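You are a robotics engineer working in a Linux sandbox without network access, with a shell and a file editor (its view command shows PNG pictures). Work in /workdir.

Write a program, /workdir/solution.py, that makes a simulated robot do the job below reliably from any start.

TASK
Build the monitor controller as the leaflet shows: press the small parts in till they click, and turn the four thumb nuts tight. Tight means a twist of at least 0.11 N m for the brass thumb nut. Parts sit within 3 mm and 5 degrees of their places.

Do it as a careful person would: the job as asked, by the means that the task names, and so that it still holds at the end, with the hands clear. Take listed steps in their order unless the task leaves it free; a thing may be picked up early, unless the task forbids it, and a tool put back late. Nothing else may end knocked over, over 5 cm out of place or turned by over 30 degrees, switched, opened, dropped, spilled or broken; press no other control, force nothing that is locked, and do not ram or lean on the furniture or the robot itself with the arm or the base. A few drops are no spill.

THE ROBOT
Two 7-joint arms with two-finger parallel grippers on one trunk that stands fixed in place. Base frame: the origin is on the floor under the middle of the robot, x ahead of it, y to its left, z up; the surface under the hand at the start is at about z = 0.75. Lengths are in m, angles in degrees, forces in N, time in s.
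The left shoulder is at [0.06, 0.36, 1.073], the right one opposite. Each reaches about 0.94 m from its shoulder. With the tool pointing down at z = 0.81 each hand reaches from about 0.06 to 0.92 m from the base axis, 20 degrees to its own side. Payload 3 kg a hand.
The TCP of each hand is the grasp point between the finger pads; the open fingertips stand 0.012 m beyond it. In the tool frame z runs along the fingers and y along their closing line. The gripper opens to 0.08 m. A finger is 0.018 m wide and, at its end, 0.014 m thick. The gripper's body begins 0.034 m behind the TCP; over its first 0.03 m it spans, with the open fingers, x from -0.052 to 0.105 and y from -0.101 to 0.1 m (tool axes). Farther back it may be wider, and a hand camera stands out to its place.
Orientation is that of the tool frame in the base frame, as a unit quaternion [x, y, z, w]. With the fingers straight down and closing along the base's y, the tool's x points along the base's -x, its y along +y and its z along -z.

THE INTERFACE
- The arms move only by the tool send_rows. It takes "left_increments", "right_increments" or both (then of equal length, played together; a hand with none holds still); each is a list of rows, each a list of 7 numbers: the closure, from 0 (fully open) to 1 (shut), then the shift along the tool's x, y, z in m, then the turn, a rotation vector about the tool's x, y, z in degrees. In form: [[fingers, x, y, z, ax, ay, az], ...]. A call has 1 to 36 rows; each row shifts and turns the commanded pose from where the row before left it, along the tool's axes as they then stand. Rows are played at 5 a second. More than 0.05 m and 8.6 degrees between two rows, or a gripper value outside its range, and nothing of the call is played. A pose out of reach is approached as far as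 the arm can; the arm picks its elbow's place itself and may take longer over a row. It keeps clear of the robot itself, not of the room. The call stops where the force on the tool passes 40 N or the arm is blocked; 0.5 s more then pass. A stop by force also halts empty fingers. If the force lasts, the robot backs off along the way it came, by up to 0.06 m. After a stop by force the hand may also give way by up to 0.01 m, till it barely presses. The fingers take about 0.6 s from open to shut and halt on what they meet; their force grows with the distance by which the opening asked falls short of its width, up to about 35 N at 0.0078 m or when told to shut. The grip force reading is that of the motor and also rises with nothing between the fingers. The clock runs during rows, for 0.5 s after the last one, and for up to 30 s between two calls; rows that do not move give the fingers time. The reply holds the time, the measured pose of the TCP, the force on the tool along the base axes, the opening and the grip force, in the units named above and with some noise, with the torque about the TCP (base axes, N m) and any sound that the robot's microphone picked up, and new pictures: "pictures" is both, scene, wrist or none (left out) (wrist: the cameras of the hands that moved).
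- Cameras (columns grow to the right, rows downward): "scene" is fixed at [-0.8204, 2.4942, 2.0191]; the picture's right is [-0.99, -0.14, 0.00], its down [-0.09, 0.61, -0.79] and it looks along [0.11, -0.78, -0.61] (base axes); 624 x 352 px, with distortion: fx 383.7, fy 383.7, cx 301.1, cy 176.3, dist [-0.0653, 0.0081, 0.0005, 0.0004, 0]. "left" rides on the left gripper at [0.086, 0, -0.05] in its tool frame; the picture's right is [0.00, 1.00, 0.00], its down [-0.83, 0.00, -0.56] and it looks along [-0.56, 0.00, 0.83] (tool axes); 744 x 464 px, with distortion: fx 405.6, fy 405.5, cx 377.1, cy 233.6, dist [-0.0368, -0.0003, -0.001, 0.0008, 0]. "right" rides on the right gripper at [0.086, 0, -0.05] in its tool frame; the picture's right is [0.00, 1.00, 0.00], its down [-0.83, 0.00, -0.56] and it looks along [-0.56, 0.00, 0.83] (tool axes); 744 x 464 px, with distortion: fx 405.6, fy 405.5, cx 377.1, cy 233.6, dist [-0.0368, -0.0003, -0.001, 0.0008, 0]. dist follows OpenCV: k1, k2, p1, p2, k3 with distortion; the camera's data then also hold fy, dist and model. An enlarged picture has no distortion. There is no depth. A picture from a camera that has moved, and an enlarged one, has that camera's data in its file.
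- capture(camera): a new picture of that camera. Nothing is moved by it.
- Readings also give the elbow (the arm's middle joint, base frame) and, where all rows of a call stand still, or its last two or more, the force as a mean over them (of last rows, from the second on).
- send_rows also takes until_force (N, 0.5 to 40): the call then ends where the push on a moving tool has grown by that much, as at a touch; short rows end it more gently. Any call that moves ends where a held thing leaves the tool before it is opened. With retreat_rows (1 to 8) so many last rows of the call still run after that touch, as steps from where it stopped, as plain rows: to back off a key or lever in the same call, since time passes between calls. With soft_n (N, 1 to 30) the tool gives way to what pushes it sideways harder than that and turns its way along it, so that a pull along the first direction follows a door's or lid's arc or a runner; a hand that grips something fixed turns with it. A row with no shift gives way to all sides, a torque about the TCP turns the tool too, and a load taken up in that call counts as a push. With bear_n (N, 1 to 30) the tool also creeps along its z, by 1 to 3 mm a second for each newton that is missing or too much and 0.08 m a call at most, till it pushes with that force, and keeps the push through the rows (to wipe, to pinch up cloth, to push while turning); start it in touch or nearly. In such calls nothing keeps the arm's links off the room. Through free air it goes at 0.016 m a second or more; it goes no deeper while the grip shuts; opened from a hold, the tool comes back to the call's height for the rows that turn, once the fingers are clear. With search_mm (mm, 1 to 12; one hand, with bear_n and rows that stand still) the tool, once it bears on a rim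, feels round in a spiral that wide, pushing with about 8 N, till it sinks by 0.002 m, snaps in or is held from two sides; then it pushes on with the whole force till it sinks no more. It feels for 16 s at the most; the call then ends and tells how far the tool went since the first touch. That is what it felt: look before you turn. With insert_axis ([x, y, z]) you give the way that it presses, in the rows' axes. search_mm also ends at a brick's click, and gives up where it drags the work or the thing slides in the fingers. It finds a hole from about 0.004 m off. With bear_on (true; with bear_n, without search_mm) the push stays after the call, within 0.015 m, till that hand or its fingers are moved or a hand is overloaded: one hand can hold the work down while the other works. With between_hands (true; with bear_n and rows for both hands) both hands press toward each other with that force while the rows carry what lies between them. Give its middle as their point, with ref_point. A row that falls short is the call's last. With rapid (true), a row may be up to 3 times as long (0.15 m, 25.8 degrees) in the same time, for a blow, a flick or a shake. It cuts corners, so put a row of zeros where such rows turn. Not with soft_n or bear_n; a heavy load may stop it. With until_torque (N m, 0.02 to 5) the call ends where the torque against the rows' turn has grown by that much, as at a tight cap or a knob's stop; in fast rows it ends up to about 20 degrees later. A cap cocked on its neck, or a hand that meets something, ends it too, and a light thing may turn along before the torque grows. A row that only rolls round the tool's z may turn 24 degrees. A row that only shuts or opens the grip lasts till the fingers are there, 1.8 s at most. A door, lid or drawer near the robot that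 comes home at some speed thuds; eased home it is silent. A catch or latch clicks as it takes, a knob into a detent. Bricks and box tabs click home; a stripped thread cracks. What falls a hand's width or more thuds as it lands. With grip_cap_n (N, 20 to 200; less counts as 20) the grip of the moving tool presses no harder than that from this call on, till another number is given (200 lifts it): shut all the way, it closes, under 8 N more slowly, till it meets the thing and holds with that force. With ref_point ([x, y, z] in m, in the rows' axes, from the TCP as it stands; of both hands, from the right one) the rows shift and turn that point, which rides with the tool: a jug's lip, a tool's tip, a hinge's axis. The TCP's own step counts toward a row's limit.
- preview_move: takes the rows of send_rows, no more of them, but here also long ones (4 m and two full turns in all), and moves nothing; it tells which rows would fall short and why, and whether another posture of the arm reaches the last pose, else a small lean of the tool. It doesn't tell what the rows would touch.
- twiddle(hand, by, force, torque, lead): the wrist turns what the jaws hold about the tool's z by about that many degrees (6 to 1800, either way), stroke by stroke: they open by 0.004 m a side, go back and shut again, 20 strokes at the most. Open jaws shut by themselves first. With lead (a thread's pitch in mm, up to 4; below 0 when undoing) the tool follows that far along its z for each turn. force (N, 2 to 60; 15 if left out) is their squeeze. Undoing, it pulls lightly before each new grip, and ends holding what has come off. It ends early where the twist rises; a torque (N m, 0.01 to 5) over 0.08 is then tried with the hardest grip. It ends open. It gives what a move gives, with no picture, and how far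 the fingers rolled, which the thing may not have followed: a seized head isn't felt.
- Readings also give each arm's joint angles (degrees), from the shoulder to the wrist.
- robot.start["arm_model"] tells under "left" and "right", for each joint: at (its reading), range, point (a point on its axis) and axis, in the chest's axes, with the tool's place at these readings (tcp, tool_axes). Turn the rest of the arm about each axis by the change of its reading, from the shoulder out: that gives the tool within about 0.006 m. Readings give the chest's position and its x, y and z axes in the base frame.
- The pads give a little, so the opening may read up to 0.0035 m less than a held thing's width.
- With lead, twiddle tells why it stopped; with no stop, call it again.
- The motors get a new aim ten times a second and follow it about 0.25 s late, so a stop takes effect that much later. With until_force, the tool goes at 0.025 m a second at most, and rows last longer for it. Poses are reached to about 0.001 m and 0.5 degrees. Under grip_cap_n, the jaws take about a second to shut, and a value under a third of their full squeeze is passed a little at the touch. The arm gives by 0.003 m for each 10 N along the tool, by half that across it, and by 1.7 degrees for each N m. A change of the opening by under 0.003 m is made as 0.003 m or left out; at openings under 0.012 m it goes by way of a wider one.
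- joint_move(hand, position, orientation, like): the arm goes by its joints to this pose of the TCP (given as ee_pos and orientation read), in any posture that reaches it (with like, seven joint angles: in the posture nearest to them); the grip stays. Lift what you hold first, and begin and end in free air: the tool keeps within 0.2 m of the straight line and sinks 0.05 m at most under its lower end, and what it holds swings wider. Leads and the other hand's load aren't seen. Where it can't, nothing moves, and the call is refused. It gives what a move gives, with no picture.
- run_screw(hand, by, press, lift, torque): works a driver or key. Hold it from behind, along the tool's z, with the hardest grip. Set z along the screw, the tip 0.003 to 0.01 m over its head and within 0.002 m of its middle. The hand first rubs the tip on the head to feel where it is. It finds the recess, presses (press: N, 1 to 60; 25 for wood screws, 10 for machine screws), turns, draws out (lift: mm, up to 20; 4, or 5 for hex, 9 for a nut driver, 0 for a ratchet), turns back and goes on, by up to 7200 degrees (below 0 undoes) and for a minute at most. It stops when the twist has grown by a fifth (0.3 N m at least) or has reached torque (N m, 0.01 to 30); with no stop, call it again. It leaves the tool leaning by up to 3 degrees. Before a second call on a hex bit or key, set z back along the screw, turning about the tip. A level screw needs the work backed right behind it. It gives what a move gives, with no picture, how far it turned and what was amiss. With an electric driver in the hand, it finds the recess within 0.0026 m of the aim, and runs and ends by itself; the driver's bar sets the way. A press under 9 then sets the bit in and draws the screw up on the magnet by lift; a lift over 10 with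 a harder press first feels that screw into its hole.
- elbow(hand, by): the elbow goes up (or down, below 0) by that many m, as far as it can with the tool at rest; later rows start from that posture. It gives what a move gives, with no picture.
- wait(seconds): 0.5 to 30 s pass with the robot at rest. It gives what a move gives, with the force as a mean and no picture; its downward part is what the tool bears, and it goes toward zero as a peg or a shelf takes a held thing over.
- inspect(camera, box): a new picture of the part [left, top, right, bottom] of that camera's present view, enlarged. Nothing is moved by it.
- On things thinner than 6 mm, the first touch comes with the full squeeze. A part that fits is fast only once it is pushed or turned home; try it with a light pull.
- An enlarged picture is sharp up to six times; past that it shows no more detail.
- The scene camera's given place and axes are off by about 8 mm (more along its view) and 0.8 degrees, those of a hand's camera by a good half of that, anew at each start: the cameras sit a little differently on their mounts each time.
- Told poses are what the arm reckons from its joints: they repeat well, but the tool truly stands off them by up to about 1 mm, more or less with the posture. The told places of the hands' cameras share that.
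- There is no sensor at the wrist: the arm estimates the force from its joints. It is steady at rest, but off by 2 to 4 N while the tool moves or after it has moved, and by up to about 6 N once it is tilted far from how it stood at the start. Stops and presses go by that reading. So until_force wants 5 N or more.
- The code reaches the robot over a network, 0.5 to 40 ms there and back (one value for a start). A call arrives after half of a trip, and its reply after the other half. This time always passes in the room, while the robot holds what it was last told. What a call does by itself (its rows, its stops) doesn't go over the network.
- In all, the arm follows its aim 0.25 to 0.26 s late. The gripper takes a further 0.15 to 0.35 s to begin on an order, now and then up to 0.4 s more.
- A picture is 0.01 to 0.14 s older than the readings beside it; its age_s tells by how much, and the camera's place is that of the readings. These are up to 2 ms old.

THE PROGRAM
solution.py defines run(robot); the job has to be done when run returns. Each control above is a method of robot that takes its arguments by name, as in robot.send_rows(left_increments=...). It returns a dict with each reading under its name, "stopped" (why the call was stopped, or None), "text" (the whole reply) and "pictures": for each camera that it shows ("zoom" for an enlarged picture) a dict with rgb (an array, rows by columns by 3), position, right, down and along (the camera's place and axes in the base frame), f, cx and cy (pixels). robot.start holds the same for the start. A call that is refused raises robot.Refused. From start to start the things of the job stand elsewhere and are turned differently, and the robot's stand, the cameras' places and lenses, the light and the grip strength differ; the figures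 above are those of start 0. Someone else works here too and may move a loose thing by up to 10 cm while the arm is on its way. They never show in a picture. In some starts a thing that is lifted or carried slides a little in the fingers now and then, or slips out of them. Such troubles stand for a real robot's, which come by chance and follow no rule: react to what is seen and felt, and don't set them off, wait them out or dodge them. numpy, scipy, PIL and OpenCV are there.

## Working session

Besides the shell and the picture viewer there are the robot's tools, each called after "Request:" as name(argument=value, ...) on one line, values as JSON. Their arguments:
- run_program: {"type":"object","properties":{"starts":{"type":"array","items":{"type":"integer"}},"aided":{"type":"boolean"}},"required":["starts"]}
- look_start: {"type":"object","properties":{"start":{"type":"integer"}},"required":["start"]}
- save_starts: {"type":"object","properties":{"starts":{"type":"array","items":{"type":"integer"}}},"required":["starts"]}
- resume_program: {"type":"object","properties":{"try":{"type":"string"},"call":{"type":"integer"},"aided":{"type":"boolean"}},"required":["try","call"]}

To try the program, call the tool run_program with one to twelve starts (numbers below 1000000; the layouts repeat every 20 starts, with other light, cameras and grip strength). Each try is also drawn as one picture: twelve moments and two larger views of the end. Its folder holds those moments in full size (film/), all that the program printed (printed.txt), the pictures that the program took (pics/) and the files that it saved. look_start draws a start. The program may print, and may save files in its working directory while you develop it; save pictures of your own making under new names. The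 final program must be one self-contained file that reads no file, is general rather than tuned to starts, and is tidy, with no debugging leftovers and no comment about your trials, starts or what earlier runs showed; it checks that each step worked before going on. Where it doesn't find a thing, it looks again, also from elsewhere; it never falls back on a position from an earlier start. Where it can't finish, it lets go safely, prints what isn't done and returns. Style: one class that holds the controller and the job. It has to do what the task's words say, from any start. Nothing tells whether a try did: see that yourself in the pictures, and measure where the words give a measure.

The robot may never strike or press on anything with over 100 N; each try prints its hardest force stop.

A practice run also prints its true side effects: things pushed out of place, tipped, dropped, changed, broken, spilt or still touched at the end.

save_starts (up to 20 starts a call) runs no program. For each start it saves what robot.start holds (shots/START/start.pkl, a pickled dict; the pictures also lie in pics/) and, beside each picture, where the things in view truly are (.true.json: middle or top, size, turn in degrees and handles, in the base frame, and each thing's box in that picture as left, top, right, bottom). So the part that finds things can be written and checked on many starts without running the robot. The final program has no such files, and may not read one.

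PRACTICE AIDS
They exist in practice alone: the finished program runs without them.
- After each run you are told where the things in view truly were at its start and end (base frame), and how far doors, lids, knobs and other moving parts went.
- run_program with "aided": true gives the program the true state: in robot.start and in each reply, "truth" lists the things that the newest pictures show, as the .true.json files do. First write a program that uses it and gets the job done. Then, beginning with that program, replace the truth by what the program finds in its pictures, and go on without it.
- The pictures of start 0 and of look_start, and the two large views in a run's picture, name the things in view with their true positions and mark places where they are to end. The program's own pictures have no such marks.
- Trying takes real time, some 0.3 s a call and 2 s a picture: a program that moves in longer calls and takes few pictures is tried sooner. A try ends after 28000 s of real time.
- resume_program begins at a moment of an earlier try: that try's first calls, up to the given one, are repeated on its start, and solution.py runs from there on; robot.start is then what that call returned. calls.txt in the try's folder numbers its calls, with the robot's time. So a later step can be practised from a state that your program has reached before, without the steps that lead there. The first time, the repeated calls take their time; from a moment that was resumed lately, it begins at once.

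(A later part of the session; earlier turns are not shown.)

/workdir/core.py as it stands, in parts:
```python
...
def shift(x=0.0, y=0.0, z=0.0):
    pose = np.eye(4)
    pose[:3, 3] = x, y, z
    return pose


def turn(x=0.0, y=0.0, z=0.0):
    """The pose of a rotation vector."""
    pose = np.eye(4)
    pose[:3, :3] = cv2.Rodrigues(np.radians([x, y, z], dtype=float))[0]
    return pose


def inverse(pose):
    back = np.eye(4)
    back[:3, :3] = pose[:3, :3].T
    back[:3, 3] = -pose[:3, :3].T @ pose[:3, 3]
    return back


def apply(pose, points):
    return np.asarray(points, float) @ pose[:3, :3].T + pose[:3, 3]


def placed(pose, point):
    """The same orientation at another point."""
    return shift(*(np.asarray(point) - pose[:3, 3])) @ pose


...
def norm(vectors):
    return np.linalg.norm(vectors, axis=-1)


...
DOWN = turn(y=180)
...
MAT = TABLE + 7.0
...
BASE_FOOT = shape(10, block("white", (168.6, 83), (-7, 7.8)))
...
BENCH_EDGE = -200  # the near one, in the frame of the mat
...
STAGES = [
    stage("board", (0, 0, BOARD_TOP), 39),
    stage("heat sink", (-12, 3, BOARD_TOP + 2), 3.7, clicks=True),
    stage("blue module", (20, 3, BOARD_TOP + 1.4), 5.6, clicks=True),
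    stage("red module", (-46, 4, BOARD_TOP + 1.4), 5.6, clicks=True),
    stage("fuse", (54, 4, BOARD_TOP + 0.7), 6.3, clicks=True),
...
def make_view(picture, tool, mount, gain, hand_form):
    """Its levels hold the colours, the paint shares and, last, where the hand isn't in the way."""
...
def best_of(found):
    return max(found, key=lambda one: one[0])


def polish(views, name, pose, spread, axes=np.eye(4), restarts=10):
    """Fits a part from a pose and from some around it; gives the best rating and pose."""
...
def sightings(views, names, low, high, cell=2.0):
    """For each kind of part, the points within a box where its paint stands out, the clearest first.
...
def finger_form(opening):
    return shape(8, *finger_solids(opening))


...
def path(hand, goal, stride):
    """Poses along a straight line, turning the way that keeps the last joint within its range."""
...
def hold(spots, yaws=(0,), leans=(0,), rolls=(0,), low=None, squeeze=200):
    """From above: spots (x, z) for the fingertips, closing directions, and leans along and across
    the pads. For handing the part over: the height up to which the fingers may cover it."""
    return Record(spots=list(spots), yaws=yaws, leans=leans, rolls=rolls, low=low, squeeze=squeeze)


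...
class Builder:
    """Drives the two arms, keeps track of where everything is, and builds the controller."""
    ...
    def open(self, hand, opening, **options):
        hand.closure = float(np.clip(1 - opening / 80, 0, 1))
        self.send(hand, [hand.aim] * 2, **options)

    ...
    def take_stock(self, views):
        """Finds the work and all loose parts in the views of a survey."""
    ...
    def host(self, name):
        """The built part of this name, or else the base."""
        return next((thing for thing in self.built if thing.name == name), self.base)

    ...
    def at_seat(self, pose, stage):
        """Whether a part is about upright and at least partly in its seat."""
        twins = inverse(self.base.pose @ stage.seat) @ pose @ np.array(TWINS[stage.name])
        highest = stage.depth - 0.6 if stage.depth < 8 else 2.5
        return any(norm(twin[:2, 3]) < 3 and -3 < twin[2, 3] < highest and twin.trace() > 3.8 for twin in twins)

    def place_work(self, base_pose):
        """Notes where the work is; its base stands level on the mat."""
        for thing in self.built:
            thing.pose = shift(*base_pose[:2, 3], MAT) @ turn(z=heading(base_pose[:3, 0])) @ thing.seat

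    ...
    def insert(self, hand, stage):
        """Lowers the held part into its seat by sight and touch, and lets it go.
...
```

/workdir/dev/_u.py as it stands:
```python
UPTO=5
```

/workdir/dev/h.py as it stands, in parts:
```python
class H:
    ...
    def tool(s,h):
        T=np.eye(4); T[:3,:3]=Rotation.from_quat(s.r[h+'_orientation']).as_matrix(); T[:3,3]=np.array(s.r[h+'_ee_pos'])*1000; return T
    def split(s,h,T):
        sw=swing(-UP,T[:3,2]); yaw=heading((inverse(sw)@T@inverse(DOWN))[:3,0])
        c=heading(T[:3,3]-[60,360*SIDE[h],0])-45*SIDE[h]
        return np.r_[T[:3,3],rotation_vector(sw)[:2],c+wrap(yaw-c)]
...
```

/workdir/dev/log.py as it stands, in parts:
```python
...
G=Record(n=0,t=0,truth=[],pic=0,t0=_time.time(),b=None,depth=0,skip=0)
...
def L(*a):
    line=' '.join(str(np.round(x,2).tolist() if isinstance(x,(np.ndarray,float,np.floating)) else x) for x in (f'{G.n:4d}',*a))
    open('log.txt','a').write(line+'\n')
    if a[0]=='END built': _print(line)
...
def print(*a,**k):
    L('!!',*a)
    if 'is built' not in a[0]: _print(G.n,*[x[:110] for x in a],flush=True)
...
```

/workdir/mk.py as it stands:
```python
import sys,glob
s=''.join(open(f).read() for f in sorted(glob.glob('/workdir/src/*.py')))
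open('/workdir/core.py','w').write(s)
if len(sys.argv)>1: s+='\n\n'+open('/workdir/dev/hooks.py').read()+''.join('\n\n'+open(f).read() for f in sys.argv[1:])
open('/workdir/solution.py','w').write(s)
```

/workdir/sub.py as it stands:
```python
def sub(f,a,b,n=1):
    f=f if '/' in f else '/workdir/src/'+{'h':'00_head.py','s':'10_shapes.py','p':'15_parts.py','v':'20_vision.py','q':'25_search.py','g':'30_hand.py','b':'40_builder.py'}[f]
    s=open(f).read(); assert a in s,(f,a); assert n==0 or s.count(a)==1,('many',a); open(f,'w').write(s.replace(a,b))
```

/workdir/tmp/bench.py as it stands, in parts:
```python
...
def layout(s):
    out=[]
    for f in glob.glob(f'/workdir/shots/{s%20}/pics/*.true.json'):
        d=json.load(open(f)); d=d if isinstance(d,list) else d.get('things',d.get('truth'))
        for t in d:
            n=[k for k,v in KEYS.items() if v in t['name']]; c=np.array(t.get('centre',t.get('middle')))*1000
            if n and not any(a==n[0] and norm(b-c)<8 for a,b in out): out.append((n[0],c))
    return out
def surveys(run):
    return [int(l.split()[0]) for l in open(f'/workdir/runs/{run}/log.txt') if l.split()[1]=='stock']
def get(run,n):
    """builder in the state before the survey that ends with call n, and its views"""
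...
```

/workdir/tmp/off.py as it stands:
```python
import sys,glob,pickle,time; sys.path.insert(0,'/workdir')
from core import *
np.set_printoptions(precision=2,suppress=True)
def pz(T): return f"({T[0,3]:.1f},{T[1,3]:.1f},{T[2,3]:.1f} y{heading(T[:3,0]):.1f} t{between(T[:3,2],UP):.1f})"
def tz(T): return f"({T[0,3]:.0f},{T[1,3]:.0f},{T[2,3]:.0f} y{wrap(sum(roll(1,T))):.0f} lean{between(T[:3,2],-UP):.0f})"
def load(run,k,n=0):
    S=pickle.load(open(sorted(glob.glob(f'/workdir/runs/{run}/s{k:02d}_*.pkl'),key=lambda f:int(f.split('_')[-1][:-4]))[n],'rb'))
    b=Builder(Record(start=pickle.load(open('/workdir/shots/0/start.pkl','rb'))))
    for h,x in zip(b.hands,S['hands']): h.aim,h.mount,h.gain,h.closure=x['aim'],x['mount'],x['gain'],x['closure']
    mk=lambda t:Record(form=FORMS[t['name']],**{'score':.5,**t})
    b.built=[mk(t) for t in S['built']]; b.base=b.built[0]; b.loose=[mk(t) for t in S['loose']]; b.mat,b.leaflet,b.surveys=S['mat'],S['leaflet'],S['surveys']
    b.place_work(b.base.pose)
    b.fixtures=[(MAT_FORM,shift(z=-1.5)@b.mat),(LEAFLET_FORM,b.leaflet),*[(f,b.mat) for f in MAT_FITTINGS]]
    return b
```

```bash
cd /workdir && head -3 runs/061_start93/log.txt | cut -c1-600; sed -n 60,80p runs/061_start93/log.txt | cut -c1-200;  head -1 runs/061_start94/log.txt | cut -c1-600
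```

```text
  33 stock 219 s (668.8,68.9,757.0 y81.0 t0.0) board[530,255,769]0.73 cover[666,261,766]0.45 spacer[748,191,771]0.84 nut[610,-214,763]0.77 spacer[763,54,771]0.74 nut[582,127,763]0.74 nut[771,-229,763]0.71 nut[788,-143,763]0.69 spacer[686,411,764]0.68 jumper[709,-233,761]0.68 spacer[635,404,764]0.66 redmodule[680,-252,760]0.64 heatsink[497,-107,765]0.53 bluemodule[539,-199,760]0.52
  33 mat (648.4,44.8,757.0 y0.0 t0.0) leaflet (191.3,-8.3,-6.7 y2.0 t27.2) [([86.6, -2.1, -51.3], [0.91, 0.89, 0.87]), ([84.5, 1.1, -51.1], [0.85, 0.8, 0.78])]
  33 ===== board 1 sim 36.6 real 257
 222 study red module 0.72 (669.2,-249.7,759.8 y-98.6 t90.4) moved [0.1, 0.0, -0.1] [1.0, 0.0, 0.1] truth[0.1, 0.3, 0.2] y81.0 t90
 222 take red module right (673,-250,770 y-9 lean1) cost 7.3 touch 30 room 2.2
 227 take red module 0.72 (669.1,-249.5,760.2 y-98.8 t90.5) moved [-0.1, 0.1, -0.0] [0.0, 0.2, -0.2] truth[0.2, 0.2, -0.3] y81.0 t90
 230   held 14.8 of 15.8 miss [-0.8, 0.0, 0.0]
 232 sight_load red module 0.66 (669.1,-249.7,785.4 y-98.8 t91.1) moved [0.0, 0.0, 0.1] [0.1, 0.5, -0.1] truth[0.2, 0.4, -0.3] y81.0 t90
 240 sight_load red module 0.33 (519.0,0.1,888.1 y14.0 t32.8) moved [0.0, 0.0, -0.0] [0.0, -0.2, -0.0] truth[0.5, -0.4, -0.2] y-167.0 t32
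 240 sight_load red module 0.33 (519.0,0.1,888.0 y13.9 t32.8) moved [0.1, 0.0, -0.1] [0.1, -0.3, -0.0] truth[0.5, -0.3, -0.2] y-167.0 t32
 249 hand_over red module 0.62 (519.2,0.2,888.1 y13.2 t32.6) moved [0.5, -0.1, -0.0] [0.2, 0.1, -0.8] truth[-0.8, -0.4, -0.3] y-167.0 t32
 255 insert left width 5.2
 261 sight_load red module 0.64 (593.0,33.8,831.2 y80.8 t0.1) moved [-0.2, 0.1, -0.1] [0.1, -0.1, 0.1] truth[-0.1, -0.8, 0.0] y-99.0 t0
 262 sight_work board 0.67 (669.4,68.6,773.6 y80.7 t0.0) moved [0.7, 0.2, -0.0] [0.0, 0.0, -0.2] truth[0.6, -0.6, 0.0] y81.0 t0
 265 sight_load red module 0.6 (658.3,23.4,790.2 y80.8 t0.2) moved [-0.0, -0.0, 0.0] [0.1, 0.1, -0.0] truth[-0.4, -0.4, 0.0] y-99.0 t0
 266 sight_work board 0.67 (669.7,68.0,773.6 y80.9 t0.0) moved [0.3, -0.6, -0.0] [-0.0, 0.0, 0.2] truth[0.3, -0.0, 0.0] y81.0 t0
 268 feel insert touch left [0.3, 0.5, 6.1] F [-0.5, 0.8, 0.1] h 4.1
 271 heard snap
 272 push 32 0 calls 4 [-0.3, 1.6, -0.1] (658,24,803 y-99 lean0) h 2.0
 273   in (658,24,803 y-99 lean0) True
 274 ===== fuse 5 sim 396.0 real 646
 274 !! Trouble with the fuse: no fuse is to be seen
 307 stock 20 s (669.5,68.1,757.0 y80.7 t0.0) cover[666,260,766]0.49 spacer[748,191,770]0.85 spacer[763,54,770]0.80 nut[582,127,762]0.78 nut[771,-229,763]0.76 nut[610,-214,762]0.76 jumper[709,-233,761
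 307 ===== fuse 5 sim 433.2 real 691
  32 stock 188 s (621.1,24.9,757.0 y35.9 t0.0) board[446,155,764]0.64 cover[567,260,766]0.43 spacer[470,350,771]0.80 nut[486,-33,763]0.77 spacer[580,142,771]0.76 spacer[689,165,771]0.75 nut[574,-119,763]0.72 jumper[571,-267,761]0.70 nut[688,-120,763]0.69 spacer[539,410,764]0.67 nut[449,-187,763]0.66 redmodule[666,-255,760]0.64 bluemodule[621,-205,760]0.61 heatsink[503,-100,765]0.60
```

View /workdir/tmp/f.png

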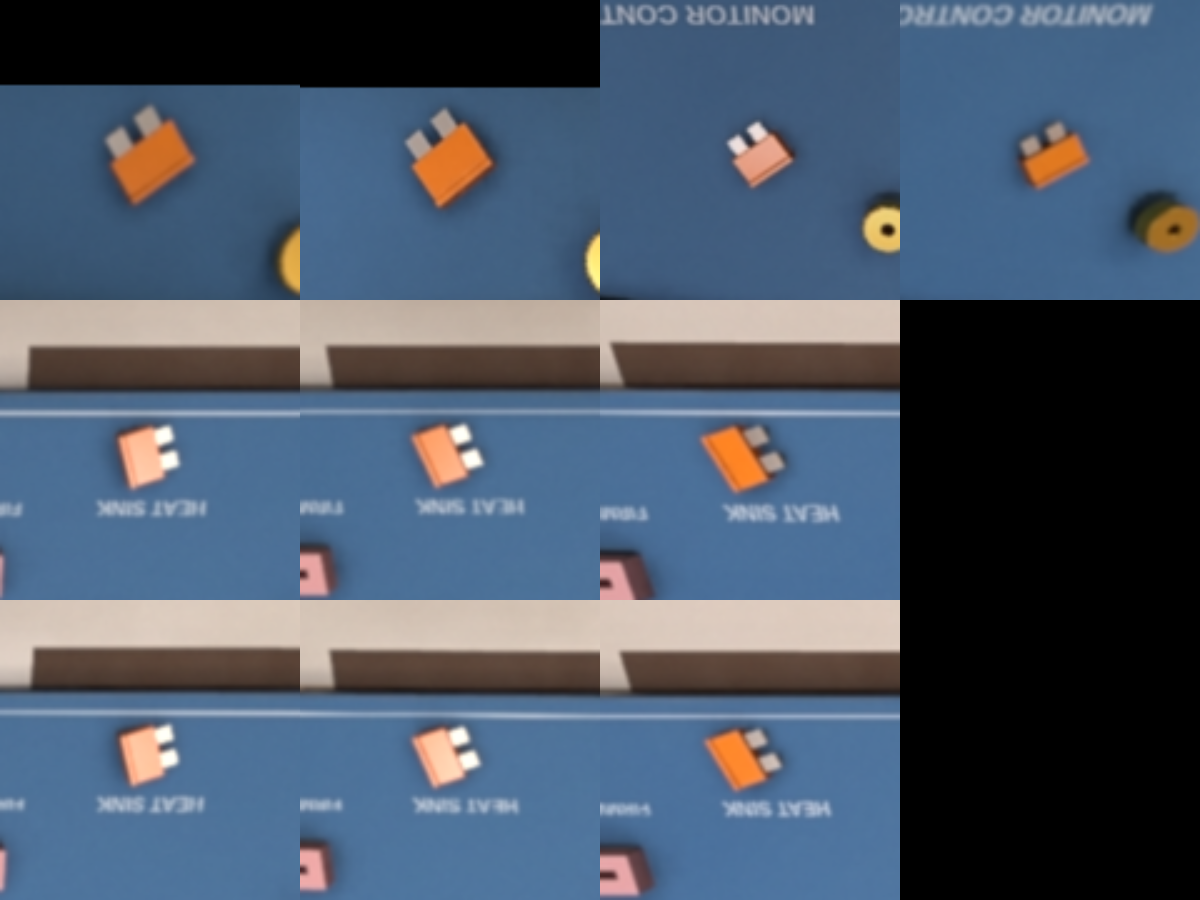

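```bash
cd /workdir && cat > tmp/e2.py <<'E'
import sys; sys.path.insert(0,'/workdir')
from sub import sub
sub('s','''    ("orange", (12, 30), (0.55, 2), (45, 999)),
''','''    ("orange", (12, 30), (0.55, 2), (45, 999)),
    ("orange", (11, 29), (0.31, 2), (165, 999)),
''')
sub('b','''        host = self.host("board")
        wanted = [stage.name for stage in STAGES[len(self.built) - 1:]]
        margin = 40 * min(self.failures // 2, 3)
        seen = sightings(views, {host.name, *wanted}, self.mat[:3, 3] + [BENCH_EDGE - 8, -420 - margin, -1],
                         self.mat[:3, 3] + [192, 450 + margin, 37 + 20 * (len(self.built) > 1)])
''','''        host = self.landmark()
        wanted = [stage.name for stage in STAGES[len(self.built) - 1:]]
        margin = 40 * min(self.failures // 2, 3)
        seen = sightings(views, {host.name, *wanted}, self.mat[:3, 3] + [BENCH_EDGE - 8, -420 - margin, -1],
                         self.mat[:3, 3] + [192 + margin, 450 + margin, 37 + 20 * (len(self.built) > 1)])
''')
sub('b','''        self.place_work(pose @ inverse(host.seat))
        self.loose = []
''','''        if host is self.base and host.pose is not None and pose[:3, 0] @ host.pose[:3, 0] < 0:
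            pose = pose @ turn(z=180)
        self.place_work(pose @ inverse(host.seat))
        self.loose = []
''')
sub('b','''        is_host = name == self.host("board").name
''','''        is_host = name == self.landmark().name
''')
sub('b','''        points += list(seen[name][:{"spacer": 40, "nut": 12}.get(name, 6) + 3 * self.failures, :3])
''','''        on_bench = seen[name][apply(inverse(self.mat), seen[name][:, :3])[:, 0] > BENCH_EDGE + 3, :3]
        points += list(on_bench[:{"spacer": 40, "nut": 12}.get(name, 6) + 3 * self.failures])
''')
sub('b','''    def stage(self):
''','''    def landmark(self):
        """The part by which the work is found from afar: the board for as long as it lies open."""
        return self.base if self.stage().name == "nut" else self.host("board")

    def stage(self):
''')
sub('b','''            if "hold nothing" in str(reply["stopped"]):''','''            if "nothing" in str(reply["stopped"]):''')
E
python3 tmp/e2.py; python3 mk.py; cd tmp; cat > sv.py <<'E'
from bench import *
runs=[r.split('/')[-1] for r in sorted(glob.glob('/workdir/runs/06[01]_*'))]
for run in runs[int(sys.argv[1])::2]:
    s=int(run.split('start')[1]); n=surveys(run)[0]; b,views=get(run,n); t0=time.time()
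    b.take_stock(views); tr=layout(s)
    miss=[(k,c.round().tolist()) for k,c in tr if k!='base' and not any(t.name==k and norm(apply(t.pose,t.form.middle)-c)<10 for t in b.loose)]
    extra=[(t.name,apply(t.pose,t.form.middle).round().tolist(),round(t.score,2)) for t in b.loose if not any(t.name==k and norm(apply(t.pose,t.form.middle)-c)<10 for k,c in tr)]
    print(run,len(b.loose),f'{time.time()-t0:.0f}s','miss',miss,'extra',extra,'fuse',[round(float(t.score),2) for t in b.loose if t.name=='fuse'],'min',round(min(t.score for t in b.loose),2),flush=True)
E
(python3 sv.py 0 > sv0.txt 2>&1 &); python3 sv.py 1 > sv1.txt 2>&1; sleep 20; cat sv0.txt sv1.txt | sed 's/np.float64//g' | cut -c1-260
```

```text
060_start61 15 66s miss [] extra [] fuse [0.62] min 0.42
060_start63 15 62s miss [] extra [('heat sink', [488.0, -60.0, 758.0], (0.53))] fuse [0.55] min 0.41
060_start68 15 44s miss [] extra [('spacer', [431.0, 23.0, 771.0], (0.84)), ('nut', [445.0, -280.0, 763.0], (0.8)), ('red module', [452.0, -242.0, 760.0], (0.72)), ('nut', [411.0, 63.0, 763.0], (0.72)), ('blue module', [386.0, -310.0, 760.0], (0.66)), ('fuse',
060_start62 15 45s miss [] extra [('nut', [550.0, -248.0, 763.0], (0.7)), ('nut', [479.0, -72.0, 755.0], (0.6)), ('fuse', [508.0, -161.0, 760.0], (0.48))] fuse [0.48] min 0.38
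060_start64 15 67s miss [] extra [] fuse [0.51] min 0.42
060_start70 15 55s miss [] extra [] fuse [0.67] min 0.43
Traceback (most recent call last):
  File "/workdir/tmp/sv.py", line 4, in <module>
    s=int(run.split('start')[1]); n=surveys(run)[0]; b,views=get(run,n); t0=time.time()
                                    ~~~~~~~^^^^^
  File "/workdir/tmp/bench.py", line 14, in surveys
    return [int(l.split()[0]) for l in open(f'/workdir/runs/{run}/log.txt') if l.split()[1]=='stock']
                                       ~~~~^^^^^^^^^^^^^^^^^^^^^^^^^^^^^^^^
FileNotFoundError: [Errno 2] No such file or directory: '/workdir/runs/060_start76/log.txt'
```

```bash
cd /workdir && cat > tmp/e3.py <<'E'
import sys; sys.path.insert(0,'/workdir')
from sub import sub
sub('b','''        if score < max(0.35, hand.fit - 0.1):
            wider = polish(views, load.name, load.pose, [3, 0.5, 6 * sink, 1, 8, 1], hand.tool, restarts=24)
            score, pose = best_of([(score, pose), (wider[0] - 0.03, wider[1])])
''','''        if score < max(0.35, hand.fit - 0.1) or norm((pose - load.pose)[:3] @ [*load.form.middle, 1]) > 1.3:
            slid = polish(views, load.name, load.pose, [0.2, 0.3, 6 * sink, 0.5, 1, 0.5], hand.tool, restarts=8)
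            askew = polish(views, load.name, load.pose, [3, 0.5, 6 * sink, 1, 8, 1], hand.tool, restarts=24)
            score, pose = best_of([(score, pose), (slid[0] + 0.02, slid[1]), (askew[0] - 0.03, askew[1])])
''')
sub('b','''        thing = max(things, key=lambda thing: thing.score + self.at_seat(thing.pose, stage))
''','''        thing = max(things, key=lambda one: one.score + self.at_seat(one.pose, stage) + 0.15 * self.on_work(one))
''')
sub('b','''    def place_work(self, base_pose):''','''    def on_work(self, thing):
        return (abs(apply(inverse(self.base.pose) @ thing.pose, thing.form.middle)) < BASE_FOOT.size / 2)[:2].all()

    def place_work(self, base_pose):''')
E
python3 tmp/e3.py; python3 mk.py; cd tmp; sed -i "s/for run in runs\[int(sys.argv\[1\])::2\]:/for run in [r for r in runs if '061_' in r][int(sys.argv[1])::2]:/" sv.py; pkill -f sv.py; (python3 sv.py 0 > sv0.txt 2>&1 &) ; cat > d5.py <<'E'
from bench import *
def view_at(b,run,n,h):
    zs=sorted(glob.glob(f'/workdir/runs/{run}/pics/*_zoom.json'),key=lambda f:int(f.split('/')[-1].split('_')[0]))
    z=zs[sum('inspect' in l and int(l.split()[0])<=n for l in open(f'/workdir/runs/{run}/calls.txt'))-1]
    nominal=Builder(Record(start=pickle.load(open('/workdir/shots/0/start.pkl','rb')))).hands[h]
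    p=json.load(open(z)); p['rgb']=np.array(Image.open(z[:-4]+'png').convert('RGB')); H=b.hands[h]
    eye=shift(*1000*np.array(p['position'])); eye[:3,:3]=Rotation.from_matrix(np.transpose([p[a] for a in('right','down','along')])).as_matrix()
    v=make_view(p,eye@inverse(nominal.mount),H.mount,H.gain,finger_form(16)); v.carried=[]; return v
if __name__=='__main__':
    run='061_start85'; b=load(run,12); v0,v1=view_at(b,run,636,1),view_at(b,run,640,1)
    P=placed(v0.tool@DOWN,[530.7,113.4,845.8]); s,P=polish([v0],'nut',P,[.7,.3,.5,.7,2,.7],v0.tool,restarts=0); hold=inverse(v0.tool)@P; print(s,hold[:3,3])
    P=v1.tool@hold
    for sp,r in (([.7,.3,.5,.7,2,.7],4),([0.2, 0.3, 3, 0.5, 1, 0.5],8),([3,.5,3,1,8,1],24)):
        s,Q=polish([v1],'nut',P,sp,v1.tool,restarts=r); print(round(s,2),(inverse(v1.tool)@Q)[:3,3],pz(Q))
E
python3 d5.py;  python3 sv.py 1 > sv1.txt 2>&1; sleep 10; cat sv0.txt sv1.txt | sed 's/np.float64//g' | cut -c1-200
```

```text
0.6429180342799983 [ 0.71  0.16 17.33]
0.55 [ 2.41  0.35 17.63] (597.2,114.5,820.7 y92.0 t1.0)
0.64 [ 0.72  0.05 19.29] (597.5,116.2,819.0 y92.1 t0.4)
0.63 [ 0.98  0.04 19.09] (597.5,115.9,819.2 y92.1 t0.3)
061_start80 15 41s miss [] extra [('spacer', [501.0, 258.0, 771.0], (0.82)), ('spacer', [432.0, -73.0, 771.0], (0.75)), ('nut', [472.0, 31.0, 763.0], (0.69)), ('spacer', [495.0, 320.0, 764.0], (0.67))
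061_start86 15 62s miss [] extra [('heat sink', [453.0, -18.0, 765.0], (0.63))] fuse [0.59] min 0.45
061_start89 15 90s miss [] extra [] fuse [0.51] min 0.43
061_start93 15 58s miss [] extra [] fuse [0.6] min 0.43
061_start85 15 57s miss [] extra [('fuse', [460.0, -83.0, 760.0], (0.54))] fuse [0.54] min 0.42
061_start87 15 61s miss [] extra [('red module', [500.0, -273.0, 760.0], (0.67)), ('jumper', [495.0, -187.0, 761.0], (0.63))] fuse [0.61] min 0.41
061_start91 15 52s miss [] extra [('jumper', [482.0, -73.0, 761.0], (0.64)), ('nut', [490.0, -147.0, 763.0], (0.59))] fuse [0.58] min 0.42
061_start94 15 59s miss [] extra [('nut', [450.0, -188.0, 763.0], (0.68)), ('fuse', [410.0, -104.0, 760.0], (0.62)), ('heat sink', [504.0, -101.0, 765.0], (0.59))] fuse [0.62] min 0.41
061_start96 15 69s miss [] extra [] fuse [0.55] min 0.39
```

```bash
cd /workdir && cat dev/upto.py dev/hooks.py dev/stop.py; cat > dev/drop.py <<'E'
# dev only: lets go of carried parts in mid-air to exercise the recovery
D=Record(rng=None,left={},plan={})
_send=Builder.send
def send(self,hand,poses,**o):
    r=_send(self,hand,poses,**o)
    if hand.load and 'until_force' not in o and not getattr(D,'busy',0) and 'set_down' not in G.stack:
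        if D.rng is None: D.rng=np.random.default_rng(int(abs(self.mat[0,3]*1e4+self.mat[1,3]*1e3)))
        k=len(self.built)
        if k not in D.left: D.left[k]=DROPS(k,D.rng); D.plan[k]=int(D.rng.choice([0,0,0,1,2,3]))
        low=apply(hand.load.pose,hand.load.form.corners)[:,2].min()
        if D.left[k] and low>MAT+55:
            if D.plan[k]>0: D.plan[k]-=1; return r
            D.left[k]-=1; D.plan[k]=int(D.rng.choice([0,0,0,1,2,3])); D.busy=1
            L('DROP',hand.load.name,pz(hand.load.pose)); self.open(hand,hand.width+8); self.open(hand,0); D.busy=0
            raise RuntimeError('dev drop')
    return r
Builder.send=send
DROPS=lambda k,rng:{1:int(rng.random()<.5),8:0,10:0,11:int(rng.random()<.5),12:3,13:2}.get(k,1)
E
echo "UPTO=13" > dev/_u.py; python3 mk.py dev/log.py dev/_u.py dev/upto.py dev/drop.py
```

```text
_inst=Builder.install
def _upto(self,st):
    if len(self.built)>UPTO: raise SystemExit
    _inst(self,st)
Builder.install=_upto
import pickle as _pickle
def keep(name, obj):
    _pickle.dump(obj, open(name + '.pkl', 'wb'))
def P(*a):
    print(*[np.round(x, 2).tolist() if isinstance(x, (np.ndarray, float, np.floating)) else x for x in a], flush=True)
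def brief(T):
    return np.round(T[:3, 3], 2).tolist(), 'yaw', round(float(heading(T[:3, 0])), 2), 'tilt', round(float(between(T[:3, 2], UP)), 2)
_rec=Builder.recover
def _stop(self,st):
    G.fails=getattr(G,'fails',0)+1
    if G.fails>MAXFAIL: raise SystemExit
    _rec(self,st)
Builder.recover=_stop
MAXFAIL=0
```

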